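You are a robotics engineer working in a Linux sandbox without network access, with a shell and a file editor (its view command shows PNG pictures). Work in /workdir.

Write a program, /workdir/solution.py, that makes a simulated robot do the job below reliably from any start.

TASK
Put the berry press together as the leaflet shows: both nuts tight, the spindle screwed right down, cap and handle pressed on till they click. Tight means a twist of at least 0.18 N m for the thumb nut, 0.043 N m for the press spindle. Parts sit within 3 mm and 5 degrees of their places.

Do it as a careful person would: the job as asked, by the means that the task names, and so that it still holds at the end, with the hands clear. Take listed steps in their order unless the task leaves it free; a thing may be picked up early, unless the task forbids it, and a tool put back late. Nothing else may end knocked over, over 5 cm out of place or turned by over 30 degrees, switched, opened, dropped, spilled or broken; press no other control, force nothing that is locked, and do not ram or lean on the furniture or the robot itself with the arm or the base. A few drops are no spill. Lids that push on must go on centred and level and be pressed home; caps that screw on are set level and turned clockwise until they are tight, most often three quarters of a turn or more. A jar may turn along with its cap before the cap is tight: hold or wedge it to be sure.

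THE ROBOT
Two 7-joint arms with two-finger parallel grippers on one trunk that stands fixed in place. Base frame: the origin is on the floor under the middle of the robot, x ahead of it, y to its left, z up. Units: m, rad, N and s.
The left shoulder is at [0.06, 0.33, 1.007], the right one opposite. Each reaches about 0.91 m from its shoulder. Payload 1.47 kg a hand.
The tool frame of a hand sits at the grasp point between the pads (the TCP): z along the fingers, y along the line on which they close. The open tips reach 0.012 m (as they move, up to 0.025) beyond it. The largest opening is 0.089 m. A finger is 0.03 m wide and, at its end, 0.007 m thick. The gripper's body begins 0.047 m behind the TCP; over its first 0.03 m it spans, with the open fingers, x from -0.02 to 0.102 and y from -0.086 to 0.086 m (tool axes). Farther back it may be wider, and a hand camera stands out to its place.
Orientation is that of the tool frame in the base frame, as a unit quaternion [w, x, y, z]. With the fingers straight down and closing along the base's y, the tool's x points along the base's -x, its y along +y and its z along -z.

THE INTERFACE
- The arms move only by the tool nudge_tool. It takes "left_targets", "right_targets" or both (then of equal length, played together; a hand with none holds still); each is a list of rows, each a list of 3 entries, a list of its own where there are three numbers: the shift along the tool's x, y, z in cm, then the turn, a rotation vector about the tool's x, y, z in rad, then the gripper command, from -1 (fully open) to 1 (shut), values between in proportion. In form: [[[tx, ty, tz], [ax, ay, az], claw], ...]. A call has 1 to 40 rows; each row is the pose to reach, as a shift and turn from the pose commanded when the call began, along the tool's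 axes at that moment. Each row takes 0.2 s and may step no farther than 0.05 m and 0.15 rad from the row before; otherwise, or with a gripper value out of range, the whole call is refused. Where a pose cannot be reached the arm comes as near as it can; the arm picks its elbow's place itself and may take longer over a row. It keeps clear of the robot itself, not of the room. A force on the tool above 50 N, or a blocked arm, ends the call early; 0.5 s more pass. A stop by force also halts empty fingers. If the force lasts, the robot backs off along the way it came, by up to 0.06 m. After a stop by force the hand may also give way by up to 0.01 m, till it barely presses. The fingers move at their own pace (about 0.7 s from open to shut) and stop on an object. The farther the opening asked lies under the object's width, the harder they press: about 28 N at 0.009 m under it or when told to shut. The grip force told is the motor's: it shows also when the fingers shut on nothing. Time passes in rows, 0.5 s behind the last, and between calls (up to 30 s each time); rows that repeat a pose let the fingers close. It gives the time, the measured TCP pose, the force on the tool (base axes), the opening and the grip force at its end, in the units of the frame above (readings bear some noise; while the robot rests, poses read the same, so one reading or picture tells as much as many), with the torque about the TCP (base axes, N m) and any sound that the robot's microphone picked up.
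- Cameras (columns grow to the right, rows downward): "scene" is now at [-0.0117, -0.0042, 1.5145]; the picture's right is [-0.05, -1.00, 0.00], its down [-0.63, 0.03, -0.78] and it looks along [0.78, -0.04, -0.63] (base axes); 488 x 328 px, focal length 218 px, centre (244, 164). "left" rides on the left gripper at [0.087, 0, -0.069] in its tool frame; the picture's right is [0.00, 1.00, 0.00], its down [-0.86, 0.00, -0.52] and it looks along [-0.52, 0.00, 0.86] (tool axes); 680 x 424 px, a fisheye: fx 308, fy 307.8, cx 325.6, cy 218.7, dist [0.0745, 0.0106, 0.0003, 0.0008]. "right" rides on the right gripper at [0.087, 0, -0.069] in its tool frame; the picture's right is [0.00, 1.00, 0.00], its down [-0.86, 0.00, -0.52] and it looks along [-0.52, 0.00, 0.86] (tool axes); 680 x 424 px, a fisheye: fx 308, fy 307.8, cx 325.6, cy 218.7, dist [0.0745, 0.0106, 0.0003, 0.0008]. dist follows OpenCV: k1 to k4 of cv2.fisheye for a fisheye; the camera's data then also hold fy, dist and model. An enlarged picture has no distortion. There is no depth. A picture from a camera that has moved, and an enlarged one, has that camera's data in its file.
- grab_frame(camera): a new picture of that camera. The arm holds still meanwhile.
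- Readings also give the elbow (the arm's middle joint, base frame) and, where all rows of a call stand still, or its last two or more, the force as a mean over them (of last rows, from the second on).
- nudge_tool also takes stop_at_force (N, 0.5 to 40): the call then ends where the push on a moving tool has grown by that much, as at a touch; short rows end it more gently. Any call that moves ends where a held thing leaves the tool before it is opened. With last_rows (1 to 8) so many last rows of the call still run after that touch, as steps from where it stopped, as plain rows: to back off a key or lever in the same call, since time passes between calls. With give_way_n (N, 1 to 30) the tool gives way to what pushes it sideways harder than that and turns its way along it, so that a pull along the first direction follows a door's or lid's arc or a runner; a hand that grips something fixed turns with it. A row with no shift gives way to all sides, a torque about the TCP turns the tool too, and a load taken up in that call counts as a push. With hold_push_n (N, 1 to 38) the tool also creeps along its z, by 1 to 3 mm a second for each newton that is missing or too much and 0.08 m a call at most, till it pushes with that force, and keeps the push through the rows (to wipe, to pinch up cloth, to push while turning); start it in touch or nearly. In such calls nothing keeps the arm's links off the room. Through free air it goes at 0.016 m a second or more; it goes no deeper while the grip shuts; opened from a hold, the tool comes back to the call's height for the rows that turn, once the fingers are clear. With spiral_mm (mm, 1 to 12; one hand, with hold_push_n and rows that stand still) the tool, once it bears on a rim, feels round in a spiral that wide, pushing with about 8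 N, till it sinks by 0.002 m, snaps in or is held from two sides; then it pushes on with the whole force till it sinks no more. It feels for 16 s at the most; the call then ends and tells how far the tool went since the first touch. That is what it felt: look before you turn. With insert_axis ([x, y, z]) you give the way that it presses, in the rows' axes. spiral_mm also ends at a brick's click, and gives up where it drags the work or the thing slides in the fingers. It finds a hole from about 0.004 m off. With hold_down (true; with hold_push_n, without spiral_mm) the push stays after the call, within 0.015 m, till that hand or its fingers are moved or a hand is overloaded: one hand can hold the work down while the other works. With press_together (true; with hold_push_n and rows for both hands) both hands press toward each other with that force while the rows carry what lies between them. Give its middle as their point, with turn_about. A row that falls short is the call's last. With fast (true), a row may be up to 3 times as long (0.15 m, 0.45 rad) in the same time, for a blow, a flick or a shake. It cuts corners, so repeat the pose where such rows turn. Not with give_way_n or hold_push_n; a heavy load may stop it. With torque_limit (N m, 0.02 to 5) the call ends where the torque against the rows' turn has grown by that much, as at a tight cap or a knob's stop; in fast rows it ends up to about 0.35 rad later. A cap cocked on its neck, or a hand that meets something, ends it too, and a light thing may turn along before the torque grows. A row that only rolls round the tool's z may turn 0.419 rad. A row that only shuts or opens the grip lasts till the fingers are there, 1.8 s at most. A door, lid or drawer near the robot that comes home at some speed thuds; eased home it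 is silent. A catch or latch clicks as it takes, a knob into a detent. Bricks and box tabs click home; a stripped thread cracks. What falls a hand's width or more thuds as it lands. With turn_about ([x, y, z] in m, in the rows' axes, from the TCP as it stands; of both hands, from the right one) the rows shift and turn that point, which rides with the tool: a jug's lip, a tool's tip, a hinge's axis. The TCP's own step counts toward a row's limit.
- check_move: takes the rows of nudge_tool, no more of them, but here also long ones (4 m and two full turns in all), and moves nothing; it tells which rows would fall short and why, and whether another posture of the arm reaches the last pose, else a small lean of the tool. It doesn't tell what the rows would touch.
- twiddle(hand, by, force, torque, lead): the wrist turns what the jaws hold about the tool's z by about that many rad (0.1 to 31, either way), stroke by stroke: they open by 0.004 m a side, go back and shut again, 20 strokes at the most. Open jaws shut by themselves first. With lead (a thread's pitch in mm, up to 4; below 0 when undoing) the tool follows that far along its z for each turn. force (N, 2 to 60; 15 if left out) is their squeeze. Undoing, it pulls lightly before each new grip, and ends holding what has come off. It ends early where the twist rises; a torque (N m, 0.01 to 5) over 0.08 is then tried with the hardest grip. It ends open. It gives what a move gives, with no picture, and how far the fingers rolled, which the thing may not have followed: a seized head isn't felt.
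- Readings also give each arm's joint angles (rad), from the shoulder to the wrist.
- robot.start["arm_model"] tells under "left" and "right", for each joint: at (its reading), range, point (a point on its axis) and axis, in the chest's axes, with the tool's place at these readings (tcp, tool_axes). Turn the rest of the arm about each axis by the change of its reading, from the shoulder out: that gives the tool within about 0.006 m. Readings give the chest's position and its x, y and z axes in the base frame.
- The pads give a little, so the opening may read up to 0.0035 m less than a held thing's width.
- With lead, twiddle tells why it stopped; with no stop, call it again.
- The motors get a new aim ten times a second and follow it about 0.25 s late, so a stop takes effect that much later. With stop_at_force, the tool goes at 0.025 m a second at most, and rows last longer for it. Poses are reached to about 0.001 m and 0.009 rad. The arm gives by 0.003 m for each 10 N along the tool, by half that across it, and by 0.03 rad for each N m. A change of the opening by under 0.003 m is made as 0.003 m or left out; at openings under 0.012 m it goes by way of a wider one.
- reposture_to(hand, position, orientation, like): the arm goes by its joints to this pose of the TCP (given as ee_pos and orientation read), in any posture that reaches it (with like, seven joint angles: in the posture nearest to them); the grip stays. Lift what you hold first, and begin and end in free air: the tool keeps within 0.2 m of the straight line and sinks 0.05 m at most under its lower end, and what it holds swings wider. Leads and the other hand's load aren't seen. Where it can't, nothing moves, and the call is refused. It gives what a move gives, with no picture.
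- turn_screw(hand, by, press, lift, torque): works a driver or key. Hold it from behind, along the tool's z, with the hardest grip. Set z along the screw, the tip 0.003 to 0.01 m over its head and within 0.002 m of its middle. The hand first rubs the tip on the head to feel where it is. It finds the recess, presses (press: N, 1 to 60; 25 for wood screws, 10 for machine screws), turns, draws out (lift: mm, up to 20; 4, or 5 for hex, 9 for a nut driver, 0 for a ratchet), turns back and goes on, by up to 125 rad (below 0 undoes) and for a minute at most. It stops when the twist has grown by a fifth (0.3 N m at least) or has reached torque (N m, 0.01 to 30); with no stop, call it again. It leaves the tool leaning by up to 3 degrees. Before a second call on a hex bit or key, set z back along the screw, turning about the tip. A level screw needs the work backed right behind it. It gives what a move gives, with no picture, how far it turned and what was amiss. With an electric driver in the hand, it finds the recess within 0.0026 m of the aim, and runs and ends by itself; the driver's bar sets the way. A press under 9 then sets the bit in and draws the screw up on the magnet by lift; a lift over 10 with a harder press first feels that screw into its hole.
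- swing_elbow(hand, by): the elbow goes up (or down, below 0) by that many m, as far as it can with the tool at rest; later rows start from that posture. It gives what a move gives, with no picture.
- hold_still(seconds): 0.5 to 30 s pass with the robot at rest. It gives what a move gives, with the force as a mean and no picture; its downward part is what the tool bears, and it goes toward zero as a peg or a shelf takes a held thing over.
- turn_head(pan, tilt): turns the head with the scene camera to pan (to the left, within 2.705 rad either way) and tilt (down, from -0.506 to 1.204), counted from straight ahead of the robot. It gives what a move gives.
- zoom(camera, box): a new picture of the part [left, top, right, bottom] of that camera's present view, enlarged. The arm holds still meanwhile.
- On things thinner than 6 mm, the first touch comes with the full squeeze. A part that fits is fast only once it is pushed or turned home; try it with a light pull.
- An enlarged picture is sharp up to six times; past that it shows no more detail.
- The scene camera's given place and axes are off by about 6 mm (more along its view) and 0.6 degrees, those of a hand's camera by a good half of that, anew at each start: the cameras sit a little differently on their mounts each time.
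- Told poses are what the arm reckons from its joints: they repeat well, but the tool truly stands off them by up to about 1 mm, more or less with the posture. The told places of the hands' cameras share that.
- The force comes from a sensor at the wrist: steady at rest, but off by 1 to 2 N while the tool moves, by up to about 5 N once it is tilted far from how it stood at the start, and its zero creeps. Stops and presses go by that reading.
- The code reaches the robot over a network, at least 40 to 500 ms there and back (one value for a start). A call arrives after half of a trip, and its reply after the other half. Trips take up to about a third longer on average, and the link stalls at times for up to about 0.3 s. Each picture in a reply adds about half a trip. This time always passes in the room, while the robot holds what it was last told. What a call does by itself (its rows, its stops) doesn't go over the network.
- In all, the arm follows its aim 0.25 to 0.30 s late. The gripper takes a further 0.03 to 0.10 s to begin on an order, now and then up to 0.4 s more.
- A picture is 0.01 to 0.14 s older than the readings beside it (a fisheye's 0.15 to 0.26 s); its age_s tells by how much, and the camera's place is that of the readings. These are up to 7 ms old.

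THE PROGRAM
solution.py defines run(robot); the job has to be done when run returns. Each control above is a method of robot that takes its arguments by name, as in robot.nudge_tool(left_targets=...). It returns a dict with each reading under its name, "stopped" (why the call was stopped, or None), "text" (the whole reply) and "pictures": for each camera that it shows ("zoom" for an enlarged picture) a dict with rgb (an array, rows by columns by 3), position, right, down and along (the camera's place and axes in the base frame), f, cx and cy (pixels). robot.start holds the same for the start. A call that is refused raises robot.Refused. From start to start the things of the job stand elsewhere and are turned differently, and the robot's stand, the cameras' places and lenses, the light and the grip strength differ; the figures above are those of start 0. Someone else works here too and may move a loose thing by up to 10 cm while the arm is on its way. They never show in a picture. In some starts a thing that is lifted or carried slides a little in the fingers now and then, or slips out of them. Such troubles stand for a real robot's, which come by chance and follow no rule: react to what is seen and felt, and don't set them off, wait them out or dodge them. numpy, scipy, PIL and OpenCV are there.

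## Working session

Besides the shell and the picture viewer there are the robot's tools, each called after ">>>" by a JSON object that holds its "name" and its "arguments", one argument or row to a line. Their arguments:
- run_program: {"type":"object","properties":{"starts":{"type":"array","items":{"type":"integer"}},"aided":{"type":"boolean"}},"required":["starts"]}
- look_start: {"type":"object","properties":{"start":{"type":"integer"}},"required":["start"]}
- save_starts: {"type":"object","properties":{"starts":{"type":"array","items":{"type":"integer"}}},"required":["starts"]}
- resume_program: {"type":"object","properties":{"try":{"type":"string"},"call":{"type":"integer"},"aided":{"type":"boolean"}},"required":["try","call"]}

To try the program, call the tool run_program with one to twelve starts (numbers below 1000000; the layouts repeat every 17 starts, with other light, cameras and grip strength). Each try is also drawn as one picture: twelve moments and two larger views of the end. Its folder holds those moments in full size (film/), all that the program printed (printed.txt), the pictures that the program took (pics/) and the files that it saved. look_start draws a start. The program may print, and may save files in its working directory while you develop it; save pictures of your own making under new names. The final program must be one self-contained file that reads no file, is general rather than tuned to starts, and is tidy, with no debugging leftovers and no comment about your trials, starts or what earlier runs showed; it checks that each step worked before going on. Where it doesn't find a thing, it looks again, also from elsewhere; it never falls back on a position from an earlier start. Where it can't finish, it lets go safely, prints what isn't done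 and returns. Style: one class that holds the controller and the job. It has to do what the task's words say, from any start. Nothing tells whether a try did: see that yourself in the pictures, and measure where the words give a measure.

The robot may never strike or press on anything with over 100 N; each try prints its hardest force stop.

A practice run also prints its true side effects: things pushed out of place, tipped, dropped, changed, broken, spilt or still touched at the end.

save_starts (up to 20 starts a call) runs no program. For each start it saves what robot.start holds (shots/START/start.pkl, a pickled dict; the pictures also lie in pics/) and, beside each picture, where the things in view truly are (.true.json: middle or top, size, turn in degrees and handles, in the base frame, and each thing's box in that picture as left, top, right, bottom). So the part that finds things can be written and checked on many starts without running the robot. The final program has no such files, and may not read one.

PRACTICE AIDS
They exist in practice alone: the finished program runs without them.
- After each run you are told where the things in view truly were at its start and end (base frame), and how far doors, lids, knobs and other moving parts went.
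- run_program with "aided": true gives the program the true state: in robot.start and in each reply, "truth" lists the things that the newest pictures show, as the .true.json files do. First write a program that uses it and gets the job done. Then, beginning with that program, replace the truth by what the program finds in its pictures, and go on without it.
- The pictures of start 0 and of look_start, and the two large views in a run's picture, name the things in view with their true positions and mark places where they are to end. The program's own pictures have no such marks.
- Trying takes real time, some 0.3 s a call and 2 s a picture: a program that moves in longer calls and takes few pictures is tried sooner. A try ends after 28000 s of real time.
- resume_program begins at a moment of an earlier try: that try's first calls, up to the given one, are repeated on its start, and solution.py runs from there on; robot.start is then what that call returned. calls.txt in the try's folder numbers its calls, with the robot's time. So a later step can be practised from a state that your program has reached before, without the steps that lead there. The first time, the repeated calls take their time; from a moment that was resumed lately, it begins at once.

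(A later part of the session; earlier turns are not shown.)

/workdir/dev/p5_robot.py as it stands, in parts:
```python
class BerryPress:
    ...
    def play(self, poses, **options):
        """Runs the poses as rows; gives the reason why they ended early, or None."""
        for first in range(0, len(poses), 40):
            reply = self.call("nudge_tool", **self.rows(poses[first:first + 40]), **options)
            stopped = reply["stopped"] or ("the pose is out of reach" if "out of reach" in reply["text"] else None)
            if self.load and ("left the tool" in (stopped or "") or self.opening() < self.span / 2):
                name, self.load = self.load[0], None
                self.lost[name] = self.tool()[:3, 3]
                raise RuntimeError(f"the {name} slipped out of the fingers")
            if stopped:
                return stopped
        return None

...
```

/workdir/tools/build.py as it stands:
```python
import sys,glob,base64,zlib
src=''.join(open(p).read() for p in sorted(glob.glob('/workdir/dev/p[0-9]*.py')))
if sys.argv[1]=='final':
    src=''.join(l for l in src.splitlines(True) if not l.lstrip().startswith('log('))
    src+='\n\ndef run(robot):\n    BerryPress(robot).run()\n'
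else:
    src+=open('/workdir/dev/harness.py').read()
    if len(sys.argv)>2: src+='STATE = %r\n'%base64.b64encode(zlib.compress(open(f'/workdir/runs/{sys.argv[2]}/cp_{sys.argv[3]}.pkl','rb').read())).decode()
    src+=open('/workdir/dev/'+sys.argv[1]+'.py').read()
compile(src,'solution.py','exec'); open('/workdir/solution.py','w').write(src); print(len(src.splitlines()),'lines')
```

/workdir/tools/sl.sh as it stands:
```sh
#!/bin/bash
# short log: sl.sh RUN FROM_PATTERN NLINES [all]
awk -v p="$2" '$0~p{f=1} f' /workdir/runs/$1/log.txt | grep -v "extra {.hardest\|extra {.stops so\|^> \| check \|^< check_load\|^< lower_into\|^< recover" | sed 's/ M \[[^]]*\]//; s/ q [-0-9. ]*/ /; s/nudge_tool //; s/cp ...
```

```bash
cd /workdir; grep -v "^> \| check " runs/042_start121/log.txt | sed 's/ q [-0-9. ]*/ /; s/nudge_tool //' | cut -c1-150
```

```text
===== bring the pan within reach
  #35 t=113 left n=30  pos [591.7, 58.2, 890.2] F [-0.3, 0.3, 0.4] M [-0.04, -0.03, -0.01] op 8.8 
  #36 picture 12 left f=324
    locate pan 0.90
< locate cpu 0.1 True pan [650.9 38.0 740.4 yaw -86.3 tilt 0.2] d [-0.15 -0.34 -0.40 | 0.04 -0.21 0.03]
  #37 t=116 left n=4  pos [591.6, 57.6, 845.1] F [-0.2, 0.3, 0.6] M [-0.05, -0.02, -0.01] op 8.8 
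  #38 t=118 left n=7 {'stop_at_force': 5} pos [591.9, 57.5, 829.7] F [-0.5, 0.6, 1.2] M [-0.03, -0.02, -0.01] op 8.8 STOP row 7 (left hand): asked
  #39 t=120 left n=2  pos [591.3, 58.2, 829.6] F [-2.8, 0.6, 1.3] M [-0.01, 0.02, -0.06] op 4.0 
  #40 t=122 left n=5  pos [586.1, 60.6, 829.9] F [12.4, -5.2, 0.4] M [-0.18, -0.23, -0.14] op 4.0 
  #41 t=124 left n=6  pos [569.7, 66.6, 831.8] F [13.8, -4.0, -3.9] M [-0.17, -0.27, -0.06] op 4.0 
  #42 t=126 left n=5  pos [558.7, 70.2, 832.3] F [15.7, -3.0, 0.4] M [-0.1, -0.35, 0.03] op 4.0 
  #43 t=128 left n=5  pos [546.8, 72.6, 832.4] F [17.9, -3.8, 1.7] M [-0.13, -0.39, 0.05] op 4.0 
  #44 t=130 left n=5  pos [533.4, 76.6, 831.9] F [16.9, -4.2, 3.5] M [-0.15, -0.4, 0.04] op 4.0 
  #45 t=132 left n=5  pos [522.1, 80.2, 831.7] F [17.6, -5.0, 4.4] M [-0.12, -0.41, 0.05] op 4.0 
  #46 t=134 left n=5  pos [508.5, 84.1, 831.1] F [16.5, -5.1, 3.1] M [-0.19, -0.37, 0.03] op 4.0 
  #47 t=136 left n=4  pos [498.7, 88.3, 830.7] F [16.2, -5.9, 3.4] M [-0.17, -0.36, -0.01] op 4.0 
  #48 t=138 left n=5  pos [486.2, 92.7, 830.4] F [17.2, -5.4, 2.2] M [-0.04, -0.39, -0.18] op 4.0 
  #49 t=139 left n=3  pos [486.5, 92.6, 830.4] F [7.2, -1.0, 7.2] M [-0.02, -0.2, -0.1] op 4.0 
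  #50 t=140 left n=2  pos [486.7, 92.6, 830.4] F [4.7, -0.1, 5.2] M [-0.16, -0.11, -0.08] op 4.0 
  #51 t=142 left n=2  pos [486.7, 92.6, 830.4] F [0.0, 0.3, 0.1] M [-0.03, 0.01, -0.01] op 8.1 
  #52 t=144 left n=5  pos [483.0, 93.4, 894.9] F [0.0, 0.4, 0.2] M [-0.05, 0.0, -0.01] op 8.1 
  #53 picture 13 left f=311
    locate pan 0.91
< locate cpu 0.1 True pan [545.7 72.4 740.4 yaw -86.6 tilt 0.2] d [-0.59 0.02 0.02 | 0.10 0.05 -0.31]
< pull_pan cpu 0.3  pan [545.7 72.4 740.4 yaw -86.6 tilt 0.2] d [-105.33 34.08 -0.38 | 0.14 -0.15 -0.28]
CHECKPOINT 53 bring the pan within reach t=144 cpu 1
  #54 t=150 left n=17  pos [420.0, 461.7, 1097.6] F [0.2, 0.2, 0.1] M [-0.04, 0.03, 0.0] op 8.1 
PRINT t 150 calls 54 cpu 1
```

```bash
cd /workdir; rm -rf dev_ctx10; cp -r dev dev_ctx10; python3 tools/build.py final; cp solution.py final_candidate_c.txt; python3 tools/build.py e11
```

```text
2048 lines
2141 lines
```

>>> {"name": "run_program", "arguments": {
  "starts": [123,124,125,126,127,128,129,130,131,132,133,134]
}}

```text
start 123: the program ran to its end; ended at 792 s after 191 calls; force stops 0; side effects: none; picture: runs/043_start123/film.png
truly, at the start (base frame, m): press pan middle [0.58, 0.037, 0.851], turned -2.0 degrees; spout sieve middle [0.8, -0.37, 0.76], turned 168.0 degrees; oak stave middle [0.634, 0.417, 0.793], turned -75.0 degrees; oak stave middle [0.648, 0.367, 0.793], turned -75.0 degrees; oak stave middle [0.661, 0.316, 0.793], turned -75.0 degrees; oak stave middle [0.675, 0.266, 0.793], turned -75.0 degrees; oak stave middle [0.692, 0.432, 0.793], turned -75.0 degrees; oak stave middle [0.706, 0.382, 0.793], turned -75.0 degrees; oak stave middle [0.719, 0.332, 0.793], turned -75.0 degrees; oak stave middle [0.733, 0.282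, 0.793], turned -75.0 degrees; basket hoop middle [0.496, 0.296, 0.754], turned 74.0 degrees; press ram middle [0.505, 0.482, 0.791], turned 15.0 degrees; press yoke middle [0.878, -0.299, 0.753], turned -12.0 degrees; thrust cap middle [0.446, -0.181, 0.746], turned -73.0 degrees; thumb nut middle [0.741, -0.211, 0.748], turned 126.0 degrees; thumb nut middle [0.655, -0.279, 0.748], turned 172.0 degrees
truly, at the end (base frame, m): press pan middle [0.58, 0.037, 0.851], turned -2.0 degrees; spout sieve middle [0.8, -0.37, 0.76], turned 168.0 degrees; oak stave middle [0.634, 0.417, 0.793], turned -75.0 degrees; oak stave middle [0.648, 0.367, 0.793], turned -75.0 degrees; oak stave middle [0.661, 0.316, 0.793], turned -75.0 degrees; oak stave middle [0.675, 0.266, 0.793], turned -75.0 degrees; oak stave middle [0.692, 0.432, 0.793], turned -75.0 degrees; oak stave middle [0.706, 0.382, 0.793], turned -75.0 degrees; oak stave middle [0.719, 0.332, 0.793], turned -75.0 degrees; oak stave middle [0.733, 0.282, 0.793], turned -75.0 degrees; basket hoop middle [0.496, 0.296, 0.754], turned 74.0 degrees; press ram middle [0.505, 0.482, 0.791], turned 15.0 degrees; press yoke middle [0.878, -0.299, 0.753], turned -12.0 degrees; thrust cap middle [0.446, -0.181, 0.746], turned -73.0 degrees; thumb nut middle [0.741, -0.211, 0.748], turned 126.0 degrees; thumb nut middle [0.655, -0.279, 0.748], turned 172.0 degrees
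Trouble: the handle was not found
Trouble: the handle was not found
GAVE UP at bring the pan within reach
t 792 calls 191 cpu 312

start 124: the program ran to its end; ended at 1194 s after 383 calls; force stops 0; side effects: none; picture: runs/043_start124/film.png
truly, at the start (base frame, m): press pan middle [0.653, -0.037, 0.851], turned -80.0 degrees; spout sieve middle [0.81, -0.369, 0.76], turned 79.0 degrees; oak stave middle [0.674, 0.337, 0.793], turned -68.0 degrees; oak stave middle [0.693, 0.288, 0.793], turned -68.0 degrees; oak stave middle [0.713, 0.24, 0.793], turned -68.0 degrees; oak stave middle [0.732, 0.192, 0.793], turned -68.0 degrees; oak stave middle [0.73, 0.359, 0.793], turned -68.0 degrees; oak stave middle [0.749, 0.311, 0.793], turned -68.0 degrees; oak stave middle [0.768, 0.263, 0.793], turned -68.0 degrees; oak stave middle [0.788, 0.214, 0.793], turned -68.0 degrees; basket hoop middle [0.541, 0.234, 0.754], turned 89.0 degrees; press ram middle [0.531, 0.428, 0.791], turned 113.0 degrees; press yoke middle [0.747, -0.337, 0.753], turned -93.0 degrees; thrust cap middle [0.546, -0.336, 0.746], turned -148.0 degrees; thumb nut middle [0.671, -0.332, 0.748], turned 170.0 degrees; thumb nut middle [0.683, -0.427, 0.748], turned 90.0 degrees
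truly, at the end (base frame, m): press pan middle [0.554, -0.016, 0.851], turned -80.0 degrees; spout sieve middle [0.469, -0.031, 0.804], turned 118.0 degrees; oak stave middle [0.58, 0.04, 0.839], turned -12.0 degrees; oak stave middle [0.556, -0.068, 0.839], turned -13.0 degrees; oak stave middle [0.614, 0.015, 0.839], turned -58.0 degrees; oak stave middle [0.514, -0.002, 0.839], turned -103.0 degrees; oak stave middle [0.538, 0.032, 0.839], turned 32.0 degrees; oak stave middle [0.597, -0.06, 0.839], turned 32.0 degrees; oak stave middle [0.521, -0.044, 0.839], turned -58.0 degrees; oak stave middle [0.621, -0.026, 0.839], turned -103.0 degrees; basket hoop middle [0.568, -0.014, 0.887], turned 54.0 degrees; press ram middle [0.568, -0.015, 0.863], turned 64.0 degrees; press yoke middle [0.568, -0.013, 0.943], turned -80.0 degrees; thrust cap middle [0.568, -0.015, 0.912], turned -123.0 degrees; thumb nut middle [0.585, -0.112, 0.958], turned -156.0 degrees; thumb nut middle [0.55, 0.085, 0.958], turned 130.0 degrees
ALL DONE
t 1193 calls 383 cpu 65

start 125: the program ran to its end; ended at 1148 s after 396 calls; force stops 0; side effects: none; picture: runs/043_start125/film.png
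truly, at the start (base frame, m): press pan middle [0.547, -0.034, 0.851], turned 2.0 degrees; spout sieve middle [0.751, -0.307, 0.76], turned 178.0 degrees; oak stave middle [0.603, 0.342, 0.793], turned -76.0 degrees; oak stave middle [0.616, 0.291, 0.793], turned -76.0 degrees; oak stave middle [0.628, 0.241, 0.793], turned -76.0 degrees; oak stave middle [0.64, 0.19, 0.793], turned -76.0 degrees; oak stave middle [0.661, 0.356, 0.793], turned -76.0 degrees; oak stave middle [0.674, 0.305, 0.793], turned -76.0 degrees; oak stave middle [0.686, 0.255, 0.793], turned -76.0 degrees; oak stave middle [0.699, 0.204, 0.793], turned -76.0 degrees; basket hoop middle [0.464, 0.163, 0.754], turned -176.0 degrees; press ram middle [0.47, 0.421, 0.791], turned -39.0 degrees; press yoke middle [0.718, -0.381, 0.753], turned 7.0 degrees; thrust cap middle [0.439, -0.299, 0.746], turned 32.0 degrees; thumb nut middle [0.667, -0.276, 0.748], turned -83.0 degrees; thumb nut middle [0.414, -0.39, 0.748], turned 140.0 degrees
truly, at the end (base frame, m): press pan middle [0.541, -0.054, 0.851], turned 3.0 degrees; spout sieve middle [0.545, -0.14, 0.804], turned -164.0 degrees; oak stave middle [0.521, -0.092, 0.839], turned -20.0 degrees; oak stave middle [0.491, -0.063, 0.839], turned -65.0 degrees; oak stave middle [0.59, -0.017, 0.839], turned -65.0 degrees; oak stave middle [0.517, 0.009, 0.839], turned 25.0 degrees; oak stave middle [0.489, -0.022, 0.839], turned -110.0 degrees; oak stave middle [0.592, -0.059, 0.839], turned -110.0 degrees; oak stave middle [0.564, -0.09, 0.839], turned -155.0 degrees; oak stave middle [0.559, 0.011, 0.839], turned -20.0 degrees; basket hoop middle [0.542, -0.042, 0.887], turned 173.0 degrees; press ram middle [0.542, -0.042, 0.863], turned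 -97.0 degrees; press yoke middle [0.54, -0.041, 0.943], turned 3.0 degrees; thrust cap middle [0.542, -0.042, 0.912], turned 64.0 degrees; thumb nut middle [0.64, -0.036, 0.958], turned -78.0 degrees; thumb nut middle [0.44, -0.045, 0.958], turned -128.0 degrees
Trouble: the yoke slipped out of the fingers
Trouble: the spindle is not where it was seen
ALL DONE
t 1148 calls 396 cpu 91

start 126: the program ran to its end; ended at 1376 s after 429 calls; force stops 0; side effects: none; picture: runs/043_start126/film.png
truly, at the start (base frame, m): press pan middle [0.56, -0.051, 0.851], turned -85.0 degrees; spout sieve middle [0.405, -0.101, 0.76], turned -54.0 degrees; oak stave middle [0.6, 0.28, 0.793], turned -88.0 degrees; oak stave middle [0.602, 0.228, 0.793], turned -88.0 degrees; oak stave middle [0.604, 0.176, 0.793], turned -88.0 degrees; oak stave middle [0.606, 0.124, 0.793], turned -88.0 degrees; oak stave middle [0.66, 0.283, 0.793], turned -88.0 degrees; oak stave middle [0.662, 0.231, 0.793], turned -88.0 degrees; oak stave middle [0.664, 0.179, 0.793], turned -88.0 degrees; oak stave middle [0.666, 0.127, 0.793], turned -88.0 degrees; basket hoop middle [0.452, 0.274, 0.754], turned 20.0 degrees; press ram middle [0.637, 0.412, 0.791], turned -105.0 degrees; press yoke middle [0.733, -0.383, 0.753], turned -3.0 degrees; thrust cap middle [0.397, -0.318, 0.746], turned 172.0 degrees; thumb nut middle [0.453, -0.248, 0.748], turned -139.0 degrees; thumb nut middle [0.515, -0.351, 0.748], turned 41.0 degrees
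truly, at the end (base frame, m): press pan middle [0.533, -0.04, 0.851], turned -85.0 degrees; spout sieve middle [0.447, -0.049, 0.804], turned -48.0 degrees; oak stave middle [0.563, 0.014, 0.839], turned -17.0 degrees; oak stave middle [0.53, -0.092, 0.839], turned -17.0 degrees; oak stave middle [0.595, -0.014, 0.839], turned -62.0 degrees; oak stave middle [0.521, 0.01, 0.839], turned 28.0 degrees; oak stave middle [0.494, -0.023, 0.839], turned -107.0 degrees; oak stave middle [0.572, -0.088, 0.839], turned 28.0 degrees; oak stave middle [0.599, -0.056, 0.839], turned 73.0 degrees; oak stave middle [0.497, -0.065, 0.839], turned -62.0 degrees; basket hoop middle [0.546, -0.039, 0.887], turned -15.0 degrees; press ram middle [0.548, -0.04, 0.863], turned -176.0 degrees; press yoke middle [0.547, -0.039, 0.943], turned 95.0 degrees; thrust cap middle [0.548, -0.04, 0.912], turned -153.0 degrees; thumb nut middle [0.537, 0.06, 0.958], turned -161.0 degrees; thumb nut middle [0.555, -0.139, 0.958], turned 79.0 degrees
Trouble: the ram did not go into its place
ALL DONE
t 1375 calls 429 cpu 72

start 127: the program ran to its end; ended at 1200 s after 379 calls; force stops 0; side effects: none; picture: runs/043_start127/film.png
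truly, at the start (base frame, m): press pan middle [0.535, -0.068, 0.851], turned -90.0 degrees; spout sieve middle [0.683, -0.008, 0.76], turned -4.0 degrees; oak stave middle [0.638, 0.285, 0.793], turned -91.0 degrees; oak stave middle [0.636, 0.233, 0.793], turned -91.0 degrees; oak stave middle [0.635, 0.181, 0.793], turned -91.0 degrees; oak stave middle [0.634, 0.129, 0.793], turned -91.0 degrees; oak stave middle [0.698, 0.283, 0.793], turned -91.0 degrees; oak stave middle [0.696, 0.231, 0.793], turned -91.0 degrees; oak stave middle [0.695, 0.179, 0.793], turned -91.0 degrees; oak stave middle [0.694, 0.127, 0.793], turned -91.0 degrees; basket hoop middle [0.471, 0.15, 0.754], turned -85.0 degrees; press ram middle [0.476, 0.389, 0.791], turned -162.0 degrees; press yoke middle [0.742, -0.454, 0.753], turned 96.0 degrees; thrust cap middle [0.489, -0.291, 0.746], turned 41.0 degrees; thumb nut middle [0.58, -0.342, 0.748], turned 131.0 degrees; thumb nut middle [0.59, -0.465, 0.748], turned -13.0 degrees
truly, at the end (base frame, m): press pan middle [0.5, -0.084, 0.851], turned -90.0 degrees; spout sieve middle [0.414, -0.084, 0.804], turned -3.0 degrees; oak stave middle [0.535, -0.033, 0.839], turned -22.0 degrees; oak stave middle [0.493, -0.135, 0.839], turned -22.0 degrees; oak stave middle [0.565, -0.062, 0.839], turned -67.0 degrees; oak stave middle [0.492, -0.033, 0.839], turned 23.0 degrees; oak stave middle [0.463, -0.063, 0.839], turned -112.0 degrees; oak stave middle [0.535, -0.135, 0.839], turned 23.0 degrees; oak stave middle [0.564, -0.105, 0.839], turned 68.0 degrees; oak stave middle [0.464, -0.105, 0.839], turned 113.0 degrees; basket hoop middle [0.515, -0.085, 0.887], turned -97.0 degrees; press ram middle [0.514, -0.085, 0.863],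 turned 139.0 degrees; press yoke middle [0.514, -0.084, 0.943], turned -90.0 degrees; thrust cap middle [0.514, -0.085, 0.912], turned 71.0 degrees; thumb nut middle [0.513, 0.016, 0.958], turned 146.0 degrees; thumb nut middle [0.514, -0.184, 0.958], turned 23.0 degrees
ALL DONE
t 1200 calls 379 cpu 67

start 128: the program ran to its end; ended at 1405 s after 435 calls; force stops 0; side effects: none; picture: runs/043_start128/film.png
truly, at the start (base frame, m): press pan middle [0.584, 0.063, 0.851], turned 176.0 degrees; spout sieve middle [0.759, -0.179, 0.76], turned 159.0 degrees; oak stave middle [0.612, 0.425, 0.793], turned -97.0 degrees; oak stave middle [0.605, 0.373, 0.793], turned -97.0 degrees; oak stave middle [0.598, 0.322, 0.793], turned -97.0 degrees; oak stave middle [0.591, 0.27, 0.793], turned -97.0 degrees; oak stave middle [0.671, 0.417, 0.793], turned -97.0 degrees; oak stave middle [0.664, 0.366, 0.793], turned -97.0 degrees; oak stave middle [0.658, 0.314, 0.793], turned -97.0 degrees; oak stave middle [0.651, 0.262, 0.793], turned -97.0 degrees; basket hoop middle [0.471, 0.318, 0.754], turned 2.0 degrees; press ram middle [0.456, 0.497, 0.791], turned -43.0 degrees; press yoke middle [0.684, -0.226, 0.753], turned -97.0 degrees; thrust cap middle [0.406, -0.153, 0.746], turned -144.0 degrees; thumb nut middle [0.573, -0.248, 0.748], turned -102.0 degrees; thumb nut middle [0.67, -0.406, 0.748], turned 131.0 degrees
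truly, at the end (base frame, m): press pan middle [0.542, 0.085, 0.851], turned 177.0 degrees; spout sieve middle [0.546, 0.172, 0.804], turned 96.0 degrees; oak stave middle [0.593, 0.09, 0.839], turned 110.0 degrees; oak stave middle [0.523, 0.124, 0.839], turned -160.0 degrees; oak stave middle [0.49, 0.053, 0.839], turned 110.0 degrees; oak stave middle [0.518, 0.022, 0.839], turned 155.0 degrees; oak stave middle [0.564, 0.121, 0.839], turned 155.0 degrees; oak stave middle [0.56, 0.02, 0.839], turned 20.0 degrees; oak stave middle [0.591, 0.049, 0.839], turned 65.0 degrees; oak stave middle [0.492, 0.095, 0.839], turned 65.0 degrees; basket hoop middle [0.54, 0.073, 0.887], turned -13.0 degrees; press ram middle [0.542, 0.071, 0.863], turned -106.0 degrees; press yoke middle [0.541, 0.072, 0.943], turned 177.0 degrees; thrust cap middle [0.542, 0.071, 0.912], turned -115.0 degrees; thumb nut middle [0.641, 0.067, 0.958], turned -99.0 degrees; thumb nut middle [0.442, 0.077, 0.958], turned 141.0 degrees
Trouble: the spindle slipped out of the fingers
ALL DONE
t 1405 calls 435 cpu 93

start 129: the program ran to its end; ended at 1214 s after 422 calls; force stops 0; side effects: none; picture: runs/043_start129/film.png
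truly, at the start (base frame, m): press pan middle [0.625, 0.09, 0.851], turned -3.0 degrees; spout sieve middle [0.664, -0.363, 0.76], turned -104.0 degrees; oak stave middle [0.584, 0.443, 0.793], turned -103.0 degrees; oak stave middle [0.572, 0.393, 0.793], turned -103.0 degrees; oak stave middle [0.56, 0.342, 0.793], turned -103.0 degrees; oak stave middle [0.548, 0.291, 0.793], turned -103.0 degrees; oak stave middle [0.642, 0.429, 0.793], turned -103.0 degrees; oak stave middle [0.63, 0.379, 0.793], turned -103.0 degrees; oak stave middle [0.618, 0.328, 0.793], turned -103.0 degrees; oak stave middle [0.606, 0.278, 0.793], turned -103.0 degrees; basket hoop middle [0.419, 0.128, 0.754], turned -89.0 degrees; press ram middle [0.433, 0.316, 0.791], turned -47.0 degrees; press yoke middle [0.832, -0.25, 0.753], turned 11.0 degrees; thrust cap middle [0.458, -0.157, 0.746], turned -57.0 degrees; thumb nut middle [0.621, -0.215, 0.748], turned -48.0 degrees; thumb nut middle [0.57, -0.374, 0.748], turned -170.0 degrees
truly, at the end (base frame, m): press pan middle [0.544, 0.05, 0.851], turned -3.0 degrees; spout sieve middle [0.54, -0.035, 0.804], turned -76.0 degrees; oak stave middle [0.597, 0.082, 0.839], turned 110.0 degrees; oak stave middle [0.527, 0.116, 0.839], turned -160.0 degrees; oak stave middle [0.493, 0.045, 0.839], turned 110.0 degrees; oak stave middle [0.522, 0.014, 0.839], turned 155.0 degrees; oak stave middle [0.569, 0.113, 0.839], turned 155.0 degrees; oak stave middle [0.563, 0.012, 0.839], turned 19.0 degrees; oak stave middle [0.594, 0.04, 0.839], turned 65.0 degrees; oak stave middle [0.496, 0.087, 0.839], turned 65.0 degrees; basket hoop middle [0.546, 0.063, 0.887], turned -87.0 degrees; press ram middle [0.546, 0.063, 0.863], turned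 -79.0 degrees; press yoke middle [0.545, 0.063, 0.943], turned -3.0 degrees; thrust cap middle [0.546, 0.063, 0.912], turned -45.0 degrees; thumb nut middle [0.645, 0.059, 0.958], turned -37.0 degrees; thumb nut middle [0.445, 0.069, 0.958], turned -135.0 degrees
Trouble: the yoke is not where it was seen
ALL DONE
t 1214 calls 422 cpu 71

start 130: the program ran to its end; ended at 1088 s after 375 calls; force stops 0; side effects: none; picture: runs/043_start130/film.png
truly, at the start (base frame, m): press pan middle [0.621, 0.03, 0.851], turned -90.0 degrees; spout sieve middle [0.782, -0.052, 0.76], turned 69.0 degrees; oak stave middle [0.682, 0.363, 0.793], turned -92.0 degrees; oak stave middle [0.68, 0.311, 0.793], turned -92.0 degrees; oak stave middle [0.678, 0.259, 0.793], turned -92.0 degrees; oak stave middle [0.676, 0.207, 0.793], turned -92.0 degrees; oak stave middle [0.742, 0.361, 0.793], turned -92.0 degrees; oak stave middle [0.74, 0.309, 0.793], turned -92.0 degrees; oak stave middle [0.738, 0.257, 0.793], turned -92.0 degrees; oak stave middle [0.736, 0.205, 0.793], turned -92.0 degrees; basket hoop middle [0.539, 0.261, 0.754], turned -107.0 degrees; press ram middle [0.62, 0.51, 0.791], turned -82.0 degrees; press yoke middle [0.488, -0.227, 0.753], turned 74.0 degrees; thrust cap middle [0.621, -0.245, 0.746], turned -20.0 degrees; thumb nut middle [0.868, -0.245, 0.748], turned 4.0 degrees; thumb nut middle [0.75, -0.261, 0.748], turned 132.0 degrees
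truly, at the end (base frame, m): press pan middle [0.563, 0.011, 0.851], turned -90.0 degrees; spout sieve middle [0.478, 0.011, 0.804], turned 84.0 degrees; oak stave middle [0.628, 0.033, 0.839], turned 113.0 degrees; oak stave middle [0.556, -0.04, 0.839], turned -22.0 degrees; oak stave middle [0.556, 0.062, 0.839], turned 23.0 degrees; oak stave middle [0.628, -0.009, 0.839], turned -113.0 degrees; oak stave middle [0.598, -0.039, 0.839], turned -157.0 degrees; oak stave middle [0.526, 0.032, 0.839], turned -113.0 degrees; oak stave middle [0.526, -0.01, 0.839], turned 112.0 degrees; basket hoop middle [0.578, 0.011, 0.887], turned -122.0 degrees; press ram middle [0.577, 0.011, 0.863], turned -128.0 degrees; press yoke middle [0.577, 0.012, 0.943], turned 90.0 degrees; thrust cap middle [0.577, 0.011, 0.912], turned -6.0 degrees; thumb nut middle [0.577, 0.111, 0.958], turned 23.0 degrees; thumb nut middle [0.577, -0.089, 0.958], turned 137.0 degrees; press spindle middle [0.577, 0.012, 0.955], turned -68.0 degrees
ALL DONE
t 1088 calls 375 cpu 51

start 131: the program ran to its end; ended at 992 s after 360 calls; force stops 0; side effects: none; picture: runs/043_start131/film.png
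truly, at the start (base frame, m): press pan middle [0.691, -0.044, 0.851], turned -92.0 degrees; spout sieve middle [0.494, -0.381, 0.76], turned 32.0 degrees; oak stave middle [0.737, 0.343, 0.793], turned -116.0 degrees; oak stave middle [0.714, 0.296, 0.793], turned -116.0 degrees; oak stave middle [0.691, 0.25, 0.793], turned -116.0 degrees; oak stave middle [0.668, 0.203, 0.793], turned -116.0 degrees; oak stave middle [0.791, 0.317, 0.793], turned -116.0 degrees; oak stave middle [0.768, 0.27, 0.793], turned -116.0 degrees; oak stave middle [0.745, 0.223, 0.793], turned -116.0 degrees; oak stave middle [0.722, 0.177, 0.793], turned -116.0 degrees; basket hoop middle [0.494, 0.207, 0.754], turned 159.0 degrees; press ram middle [0.679, 0.489, 0.791], turned 78.0 degrees; press yoke middle [0.709, -0.424, 0.753], turned -91.0 degrees; thrust cap middle [0.486, -0.262, 0.746], turned 152.0 degrees; thumb nut middle [0.572, -0.266, 0.748], turned 153.0 degrees; thumb nut middle [0.573, -0.337, 0.748], turned 121.0 degrees
truly, at the end (base frame, m): press pan middle [0.573, 0.009, 0.851], turned -92.0 degrees; spout sieve middle [0.486, 0.013, 0.804], turned 76.0 degrees; oak stave middle [0.567, 0.06, 0.839], turned -159.0 degrees; oak stave middle [0.638, 0.028, 0.839], turned 110.0 degrees; oak stave middle [0.563, -0.041, 0.839], turned 156.0 degrees; oak stave middle [0.609, 0.059, 0.839], turned 155.0 degrees; oak stave middle [0.636, -0.014, 0.839], turned 65.0 degrees; oak stave middle [0.535, -0.011, 0.839], turned 111.0 degrees; oak stave middle [0.537, 0.032, 0.839], turned 65.0 degrees; oak stave middle [0.606, -0.043, 0.839], turned -160.0 degrees; basket hoop middle [0.588, 0.008, 0.887], turned 155.0 degrees; press ram middle [0.587, 0.008, 0.863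], turned 31.0 degrees; press yoke middle [0.709, -0.424, 0.753], turned -91.0 degrees; thumb nut middle [0.572, -0.266, 0.748], turned 153.0 degrees; thumb nut middle [0.573, -0.337, 0.748], turned 121.0 degrees; press spindle middle [0.738, -0.225, 0.78], turned -69.0 degrees
Trouble: the cap slipped out of the fingers
Trouble: the cap was not found
Trouble: the cap was not found
GAVE UP at press the cap on
t 992 calls 360 cpu 261

start 132: the program ran to its end; ended at 1184 s after 380 calls; force stops 0; side effects: none; picture: runs/043_start132/film.png
truly, at the start (base frame, m): press pan middle [0.684, 0.037, 0.851], turned -83.0 degrees; spout sieve middle [0.558, -0.437, 0.76], turned -35.0 degrees; oak stave middle [0.689, 0.4, 0.793], turned -98.0 degrees; oak stave middle [0.681, 0.348, 0.793], turned -98.0 degrees; oak stave middle [0.674, 0.297, 0.793], turned -98.0 degrees; oak stave middle [0.666, 0.245, 0.793], turned -98.0 degrees; oak stave middle [0.748, 0.391, 0.793], turned -98.0 degrees; oak stave middle [0.741, 0.34, 0.793], turned -98.0 degrees; oak stave middle [0.733, 0.288, 0.793], turned -98.0 degrees; oak stave middle [0.726, 0.237, 0.793], turned -98.0 degrees; basket hoop middle [0.482, 0.239, 0.754], turned -91.0 degrees; press ram middle [0.54, 0.413, 0.791], turned -1.0 degrees; press yoke middle [0.744, -0.324, 0.753], turned -97.0 degrees; thrust cap middle [0.436, -0.275, 0.746], turned -82.0 degrees; thumb nut middle [0.544, -0.327, 0.748], turned -152.0 degrees; thumb nut middle [0.614, -0.335, 0.748], turned 101.0 degrees
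truly, at the end (base frame, m): press pan middle [0.554, 0.04, 0.851], turned -82.0 degrees; spout sieve middle [0.469, 0.029, 0.804], turned 17.0 degrees; oak stave middle [0.54, 0.089, 0.839], turned -150.0 degrees; oak stave middle [0.615, 0.069, 0.839], turned 120.0 degrees; oak stave middle [0.553, -0.012, 0.839], turned 165.0 degrees; oak stave middle [0.582, 0.095, 0.839], turned 165.0 degrees; oak stave middle [0.52, 0.015, 0.839], turned -60.0 degrees; oak stave middle [0.62, 0.028, 0.839], turned -105.0 degrees; oak stave middle [0.514, 0.056, 0.839], turned 75.0 degrees; oak stave middle [0.595, -0.006, 0.839], turned -150.0 degrees; basket hoop middle [0.568, 0.041, 0.887], turned -112.0 degrees; press ram middle [0.567, 0.041, 0.863], turned -52.0 degrees; press yoke middle [0.568, 0.042, 0.943], turned -83.0 degrees; thrust cap middle [0.567, 0.041, 0.912], turned -59.0 degrees; thumb nut middle [0.58, -0.057, 0.958], turned -170.0 degrees; thumb nut middle [0.554, 0.141, 0.958], turned 142.0 degrees
ALL DONE
t 1184 calls 380 cpu 47

start 133: the program ran to its end; ended at 1528 s after 493 calls; force stops 0; side effects: none; picture: runs/043_start133/film.png
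truly, at the start (base frame, m): press pan middle [0.615, 0.042, 0.851], turned 6.0 degrees; spout sieve middle [0.505, -0.102, 0.76], turned -161.0 degrees; oak stave middle [0.713, 0.371, 0.793], turned -95.0 degrees; oak stave middle [0.708, 0.319, 0.793], turned -95.0 degrees; oak stave middle [0.704, 0.268, 0.793], turned -95.0 degrees; oak stave middle [0.699, 0.216, 0.793], turned -95.0 degrees; oak stave middle [0.772, 0.366, 0.793], turned -95.0 degrees; oak stave middle [0.768, 0.314, 0.793], turned -95.0 degrees; oak stave middle [0.763, 0.262, 0.793], turned -95.0 degrees; oak stave middle [0.759, 0.211, 0.793], turned -95.0 degrees; basket hoop middle [0.548, 0.34, 0.754], turned -124.0 degrees; press ram middle [0.762, 0.503, 0.791], turned 178.0 degrees; press yoke middle [0.914, -0.234, 0.753], turned -7.0 degrees; thrust cap middle [0.546, -0.198, 0.746], turned 99.0 degrees; thumb nut middle [0.797, -0.15, 0.748], turned -83.0 degrees; thumb nut middle [0.627, -0.253, 0.748], turned -25.0 degrees
truly, at the end (base frame, m): press pan middle [0.57, 0.046, 0.851], turned 6.0 degrees; spout sieve middle [0.58, -0.04, 0.804], turned -154.0 degrees; oak stave middle [0.542, 0.107, 0.839], turned -151.0 degrees; oak stave middle [0.52, 0.032, 0.839], turned 119.0 degrees; oak stave middle [0.553, 0.006, 0.839], turned -16.0 degrees; oak stave middle [0.616, 0.086, 0.839], turned -61.0 degrees; oak stave middle [0.583, 0.112, 0.839], turned 164.0 degrees; oak stave middle [0.621, 0.044, 0.839], turned 74.0 degrees; oak stave middle [0.516, 0.074, 0.839], turned 74.0 degrees; oak stave middle [0.594, 0.011, 0.839], turned 29.0 degrees; basket hoop middle [0.57, 0.058, 0.887], turned -163.0 degrees; press ram middle [0.569, 0.057, 0.863], turned 140.0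 degrees; press yoke middle [0.568, 0.058, 0.943], turned 7.0 degrees; thrust cap middle [0.569, 0.057, 0.912], turned 120.0 degrees; thumb nut middle [0.668, 0.07, 0.958], turned -65.0 degrees; thumb nut middle [0.469, 0.048, 0.958], turned -6.0 degrees
Trouble: the yoke slipped out of the fingers
Trouble: the nut 2 is not where it was seen
ALL DONE
t 1528 calls 493 cpu 145

start 134: the program ran to its end; ended at 1322 s after 411 calls; force stops 0; side effects: none; picture: runs/043_start134/film.png
truly, at the start (base frame, m): press pan middle [0.578, -0.006, 0.851], turned 91.0 degrees; spout sieve middle [0.382, 0.081, 0.76], turned 161.0 degrees; oak stave middle [0.685, 0.354, 0.793], turned -113.0 degrees; oak stave middle [0.664, 0.307, 0.793], turned -113.0 degrees; oak stave middle [0.643, 0.259, 0.793], turned -113.0 degrees; oak stave middle [0.623, 0.211, 0.793], turned -113.0 degrees; oak stave middle [0.74, 0.33, 0.793], turned -113.0 degrees; oak stave middle [0.719, 0.283, 0.793], turned -113.0 degrees; oak stave middle [0.698, 0.235, 0.793], turned -113.0 degrees; oak stave middle [0.678, 0.187, 0.793], turned -113.0 degrees; basket hoop middle [0.482, 0.206, 0.754], turned -93.0 degrees; press ram middle [0.443, 0.363, 0.791], turned 118.0 degrees; press yoke middle [0.696, -0.359, 0.753], turned 81.0 degrees; thrust cap middle [0.47, -0.202, 0.746], turned -133.0 degrees; thumb nut middle [0.581, -0.324, 0.748], turned -117.0 degrees; thumb nut middle [0.606, -0.392, 0.748], turned 139.0 degrees
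truly, at the end (base frame, m): press pan middle [0.578, -0.006, 0.851], turned 91.0 degrees; spout sieve middle [0.665, -0.005, 0.804], turned -174.0 degrees; oak stave middle [0.543, 0.044, 0.839], turned -157.0 degrees; oak stave middle [0.615, 0.015, 0.839], turned 113.0 degrees; oak stave middle [0.544, -0.057, 0.839], turned 158.0 degrees; oak stave middle [0.585, 0.045, 0.839], turned 158.0 degrees; oak stave middle [0.514, -0.028, 0.839], turned -67.0 degrees; oak stave middle [0.615, -0.027, 0.839], turned -111.0 degrees; oak stave middle [0.513, 0.014, 0.839], turned 68.0 degrees; oak stave middle [0.586, -0.057, 0.839], turned 23.0 degrees; basket hoop middle [0.565, -0.007, 0.887], turned -94.0 degrees; press ram middle [0.563, -0.006, 0.863], turned 89.0 degrees; press yoke middle [0.564, -0.006, 0.943], turned 91.0 degrees; thrust cap middle [0.563, -0.006, 0.912], turned -118.0 degrees; thumb nut middle [0.565, -0.106, 0.958], turned -98.0 degrees; thumb nut middle [0.563, 0.094, 0.958], turned 135.0 degrees
Trouble: the stave 4 slipped out of the fingers
ALL DONE
t 1322 calls 411 cpu 81
```

```bash
cd /workdir; tools/sl.sh 043_start123 "" 75
```

```text
===== look over the table
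  #4 picture 0 left f=386
  #6 picture 1 left f=386
  #9 picture 2 right f=386
  #11 picture 3 right f=386
    spot stand rack 0.75 [683.8 353.6 732.3 yaw 15.3 tilt 0.0]
    spot stand block 0.61 [646.5 -166.1 731.7 yaw 89.5 tilt 0.0]
    spot yoke 0.73 0.00 [878.0 -294.1 737.6 yaw 168.2 tilt 0.0]
    spot hoop 0.53 0.00 [496.2 299.5 730.7 yaw 0.0 tilt 0.0]
    spot ram 0.58 0.00 [504.4 486.2 730.7 yaw 0.0 tilt 0.0]
    spot cap 0.79 0.00 [447.0 -177.5 731.1 yaw 0.0 tilt 0.0]
    spot handle 0.10 0.00 [332.7 137.2 732.8 yaw -4.0 tilt 0.0]
    spot nut 1 0.55 0.00 [742.5 -207.6 731.5 yaw 49.7 tilt 0.0]
    spot nut 2 0.13 0.00 [355.5 268.8 731.8 yaw 20.4 tilt 0.0]
    spot sieve 0.32 0.00 [802.1 -365.5 732.1 yaw -0.0 tilt 0.0]
    spot spindle 0.48 0.00 [567.3 -169.1 738.5 yaw 129.8 tilt 82.7]
    spot handle 0.10 0.00 [332.7 137.2 732.8 yaw -4.0 tilt 0.0]
    spot nut 2 0.13 0.00 [355.5 268.8 731.8 yaw 20.4 tilt 0.0]
    spot sieve 0.32 0.00 [802.1 -365.5 732.1 yaw -0.0 tilt 0.0]
  #14 picture 4 left f=386
  #16 picture 5 left f=386
  #19 picture 6 right f=386
  #21 picture 7 right f=386
    spot handle 0.09 0.00 [388.9 97.2 732.5 yaw 90.3 tilt 0.0]
    spot nut 2 0.11 0.00 [380.9 118.5 732.5 yaw 21.2 tilt 0.0]
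    spot handle 0.09 0.00 [388.9 97.2 732.5 yaw 90.3 tilt 0.0]
    spot nut 2 0.11 0.00 [380.9 118.5 732.5 yaw 21.2 tilt 0.0]
  #24 picture 8 left f=386
  #26 picture 9 left f=386
  #29 picture 10 right f=386
  #31 picture 11 right f=386
    spot handle 0.14 0.00 [466.8 -318.4 736.4 yaw 38.0 tilt 0.0]
    spot nut 2 0.26 0.00 [656.1 -272.8 731.6 yaw 18.8 tilt 0.0]
    spot handle 0.14 0.00 [466.8 -318.4 736.4 yaw 38.0 tilt 0.0]
    spot nut 2 0.26 0.00 [656.1 -272.8 731.6 yaw 18.8 tilt 0.0]
< survey  pan [581.4 55.0 732.4 yaw -2.1 tilt 0.5] d ; leaflet [851.3 104.1 736.6 yaw 1.1 tilt 0.0] d ; rack [683.8 353.6 732.3 yaw 15.3 tilt 0.0] d ; stave 1 [675.3 270.3 737.9 yaw 15.3 til
  #33 t=98 right n=18 {'sf': 2.5} pos [640.7, -81.0, 764.2] F [-0.1, 0.1, 0.5] op 0.0 STOP row 7 (right hand): asked
  #36 picture 12 right f=610
  #38 picture 13 right f=603
  #40 picture 14 right f=603
  #42 picture 15 right f=613
    calibrated right 0.95
< calibrate  pan [580.0 51.0 739.7 yaw -2.3 tilt 0.0] d [-1.43 -4.01 7.34 | -0.28 0.37 -0.13]
  #45 t=129 left n=18 {'sf': 2.5} pos [520.1, 180.0, 764.2] F [0.5, 0.2, 0.4] op 0.0 STOP row 11 (left hand): asked
  #48 picture 16 left f=609
  #50 picture 17 left f=611
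  #52 picture 18 left f=614
  #54 picture 19 left f=611
    calibrated left 0.94
< calibrate  pan [580.3 51.0 739.7 yaw -2.2 tilt 0.0] d [0.38 0.03 0.00 | 0.00 0.00 0.07]
< refine  leaflet [849.0 99.1 741.4 yaw 1.2 tilt 0.0] d [-2.35 -5.00 4.83 | 0.00 0.00 0.01]; rack [682.2 350.0 740.0 yaw 15.1 tilt 0.0] d [-1.60 -3.61 7.75 | -0.00 0.00 -0.16]; block [643.8 
CHECKPOINT 54 look over the table t=147 cpu 44
===== bring the pan within reach
  #56 picture 20 left f=536
  #58 picture 21 left f=513
  #60 picture 22 left f=534
    find part nut 2 0.014 None [653.4 -267.8 762.7 yaw 63.6 tilt 140.5] free 0.014
  #63 picture 23 right f=1355
  #65 picture 24 right f=1354
  #67 picture 25 right f=1365
    find part nut 2 0.073 None [654.7 -278.4 739.5 yaw -8.7 tilt 0.0] free 0.056
< look_for  nut 2 [654.7 -278.4 739.5 yaw -8.7 tilt 0.0] d 
  #69 t=215 reposture_to right n=0 {'position': [0.42, -0.46199999999999997, 1.097], 'orientation': [0, 1, 0, 0], 'like': [-0.35, -0.3, 0.0, 2.0, 0.0, 1.5, -0.35]} pos [420.0, -462.0, 1096.7
  #71 picture 26 left f=538
  #73 picture 27 left f=513
  #75 picture 28 left f=531
    find part handle 0.000 None [533.2 455.1 819.2 yaw -139.8 tilt 137.9] free 0.000
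  #77 picture 29 left f=530
  #79 picture 30 left f=534
  #81 picture 31 left f=536
    find part handle 0.000 None [599.8 9.1 777.4 yaw -26.0 tilt 15.5] free 0.000
  #83 picture 32 left f=550
  #85 picture 33 left f=524
  #87 picture 34 left f=550
    find part handle 0.000 None [540.0 516.4 796.2 yaw 102.5 tilt 139.7] free 0.000
```

```bash
cd /workdir; tools/sl.sh 043_start131 "===== press the cap" 45 all; grep "find part" runs/043_start131/log.txt | cut -c1-120
```

```text
===== press the cap on
  #223 t=436 left n=14  pos [421.4, 461.8, 1098.5] F [-0.1, -0.2, 0.2] op 42.9 
  #225 t=439 right n=9  pos [484.9, -262.2, 825.5] F [0.3, 0.1, -0.3] op 47.6 
  #226 picture 58 right f=1706
    locate cap 0.78
< locate True cap [485.6 -262.2 740.0 yaw 15.0 tilt 0.0] d [0.19 0.19 0.14 | -0.00 0.00 -0.00]
  #227 t=440 right n=3  pos [485.6, -262.2, 795.0] F [0.3, 0.1, -0.1] op 47.6 
  #228 t=442 right n=6 {'sf': 5} pos [485.8, -262.8, 765.7] F [0.3, 0.2, -0.1] op 47.6 
  #229 t=444 right n=2  pos [485.7, -263.0, 765.7] F [0.4, 0.1, -0.1] op 38.6 
< take  held [0.09 0.00 25.71 | -180.00 0.00 -0.00]
  #230 t=446 right n=9 {'sf': 18} pos [485.5, -263.0, 804.9] F [0.4, 0.0, -1.1] op 38.6 
  #231 t=449 right n=17  pos [564.5, -47.6, 1015.5] F [0.3, 0.2, -0.2] op 0.0 STOP row 12 (right hand): the held thing left the tool
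     extra {'heard': 'thud'}
PRINT Trouble: the cap slipped out of the fingers

  #232 t=450 right n=2  pos [564.7, -47.9, 1015.5] F [0.6, 0.2, -0.1] op 3.9 
     extra {'heard': 'thud'}
  #233 t=453 right n=11 {'sf': 12} pos [564.6, -47.7, 1055.8] F [0.4, -0.1, -0.2] op 3.9 
  #234 t=457 right n=16  pos [570.8, -127.1, 1082.5] F [0.4, 0.1, -0.2] op 88.9 
  #235 picture 59 right f=532
  #236 t=461 right n=16  pos [582.0, -37.4, 1082.3] F [0.4, 0.1, -0.1] op 88.9 
  #237 picture 60 right f=512
  #238 t=465 right n=16  pos [500.2, -1.3, 1083.6] F [0.4, 0.0, 0.0] op 88.9 
  #239 picture 61 right f=533
    find part cap 0.002 None [590.3 7.0 891.1 yaw 117.9 tilt 90.3] free 0.002
  #240 t=488 right n=32  pos [497.6, -229.5, 1082.4] F [0.4, 0.0, -0.1] op 88.9 
  #241 picture 62 right f=532
  #242 t=492 right n=17  pos [572.9, -119.6, 1083.1] F [0.3, 0.0, 0.0] op 88.9 
  #243 picture 63 right f=534
  #244 t=496 right n=17  pos [441.6, -95.7, 1082.9] F [0.2, -0.2, -0.1] op 88.9 
  #245 picture 64 right f=531
    find part cap 0.004 None [593.2 11.9 891.6 yaw -146.6 tilt 33.8] free 0.004
  #246 t=518 right n=32  pos [653.0, -237.6, 1082.3] F [0.3, -0.2, -0.2] op 88.9 
  #247 picture 65 right f=547
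  #248 t=522 right n=18  pos [638.2, -172.1, 1082.4] F [0.4, -0.3, -0.1] op 88.9 
  #249 picture 66 right f=521
  #250 t=527 right n=18  pos [617.3, -109.3, 1083.5] F [0.2, -0.1, 0.0] op 88.9 
  #251 picture 67 right f=551
    find part cap 0.002 None [581.0 8.4 901.1 yaw 29.3 tilt 122.5] free 0.002
  #252 t=545 right n=19  pos [418.0, -461.6, 1096.2] F [0.4, -0.2, 0.0] op 88.9 
  #253 t=547 reposture_to right n=0 {'position': [0.42, -0.46199999999999997, 1.097], 'orientation': [0, 1, 0, 0], 'like': [-0.35, -0.3, 0.0, 2.0, 0.0, 1.5, -0.35]} pos [419.8, -462.3, 1096.
  #254 t=551 left n=19  pos [441.0, 94.9, 1082.1] F [-0.4, 0.2, 0.5] op 88.9 
  #255 picture 68 left f=516
  #256 t=555 left n=17  pos [574.5, 119.8, 1083.2] F [-0.3, 0.1, 0.3] op 88.9 
  #257 picture 69 left f=516
    find part cap 0.002 None [590.3 7.0 891.1 yaw 117.9 tilt 90.3] free 0.002
    find part cap 0.004 None [593.2 11.9 891.6 yaw -146.6 tilt 33.8] free 0.004
    find part cap 0.002 None [581.0 8.4 901.1 yaw 29.3 tilt 122.5] free 0.002
    find part cap 0.001 None [594.5 5.6 886.5 yaw 114.7 tilt 41.4] free 0.001
    find part cap 0.009 None [617.9 71.3 836.6 yaw 15.0 tilt 72.3] free 0.009
    find part cap 0.000 None [715.4 -528.4 721.6 yaw 130.7 tilt 64.4] free 0.000
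    find part cap 0.000 None [732.6 -258.3 717.3 yaw -140.4 tilt 66.8] free 0.000
    find part cap 0.000 None [714.4 443.9 968.8 yaw 54.8 tilt 6.8] free 0.000
    find part cap -0.000 None [619.9 77.5 787.9 yaw -39.9 tilt 140.8] free -0.000
    find part cap 0.001 None [591.3 9.5 885.2 yaw 104.4 tilt 90.5] free 0.001
    find part cap 0.002 None [592.2 11.0 886.2 yaw 18.8 tilt 29.6] free 0.002
    find part cap 0.003 None [590.2 11.5 894.4 yaw -152.5 tilt 22.7] free 0.003
    find part cap 0.000 None [607.3 -48.9 885.6 yaw -12.2 tilt 157.4] free 0.000
    find part cap 0.011 None [610.1 75.0 839.8 yaw 51.0 tilt 76.1] free 0.011
    find part cap 0.002 None [621.7 70.1 856.5 yaw 99.1 tilt 87.2] free 0.002
    find part cap 0.000 None [590.4 -33.1 761.0 yaw -7.1 tilt 118.6] free 0.000
    find part cap 0.000 None [739.9 -266.9 719.7 yaw -8.1 tilt 110.7] free 0.000
    find part cap 0.000 None [339.9 287.4 844.3 yaw 135.9 tilt 81.8] free 0.000
    find part cap 0.000 None [668.6 556.4 1088.6 yaw -119.7 tilt 2.9] free 0.000
```

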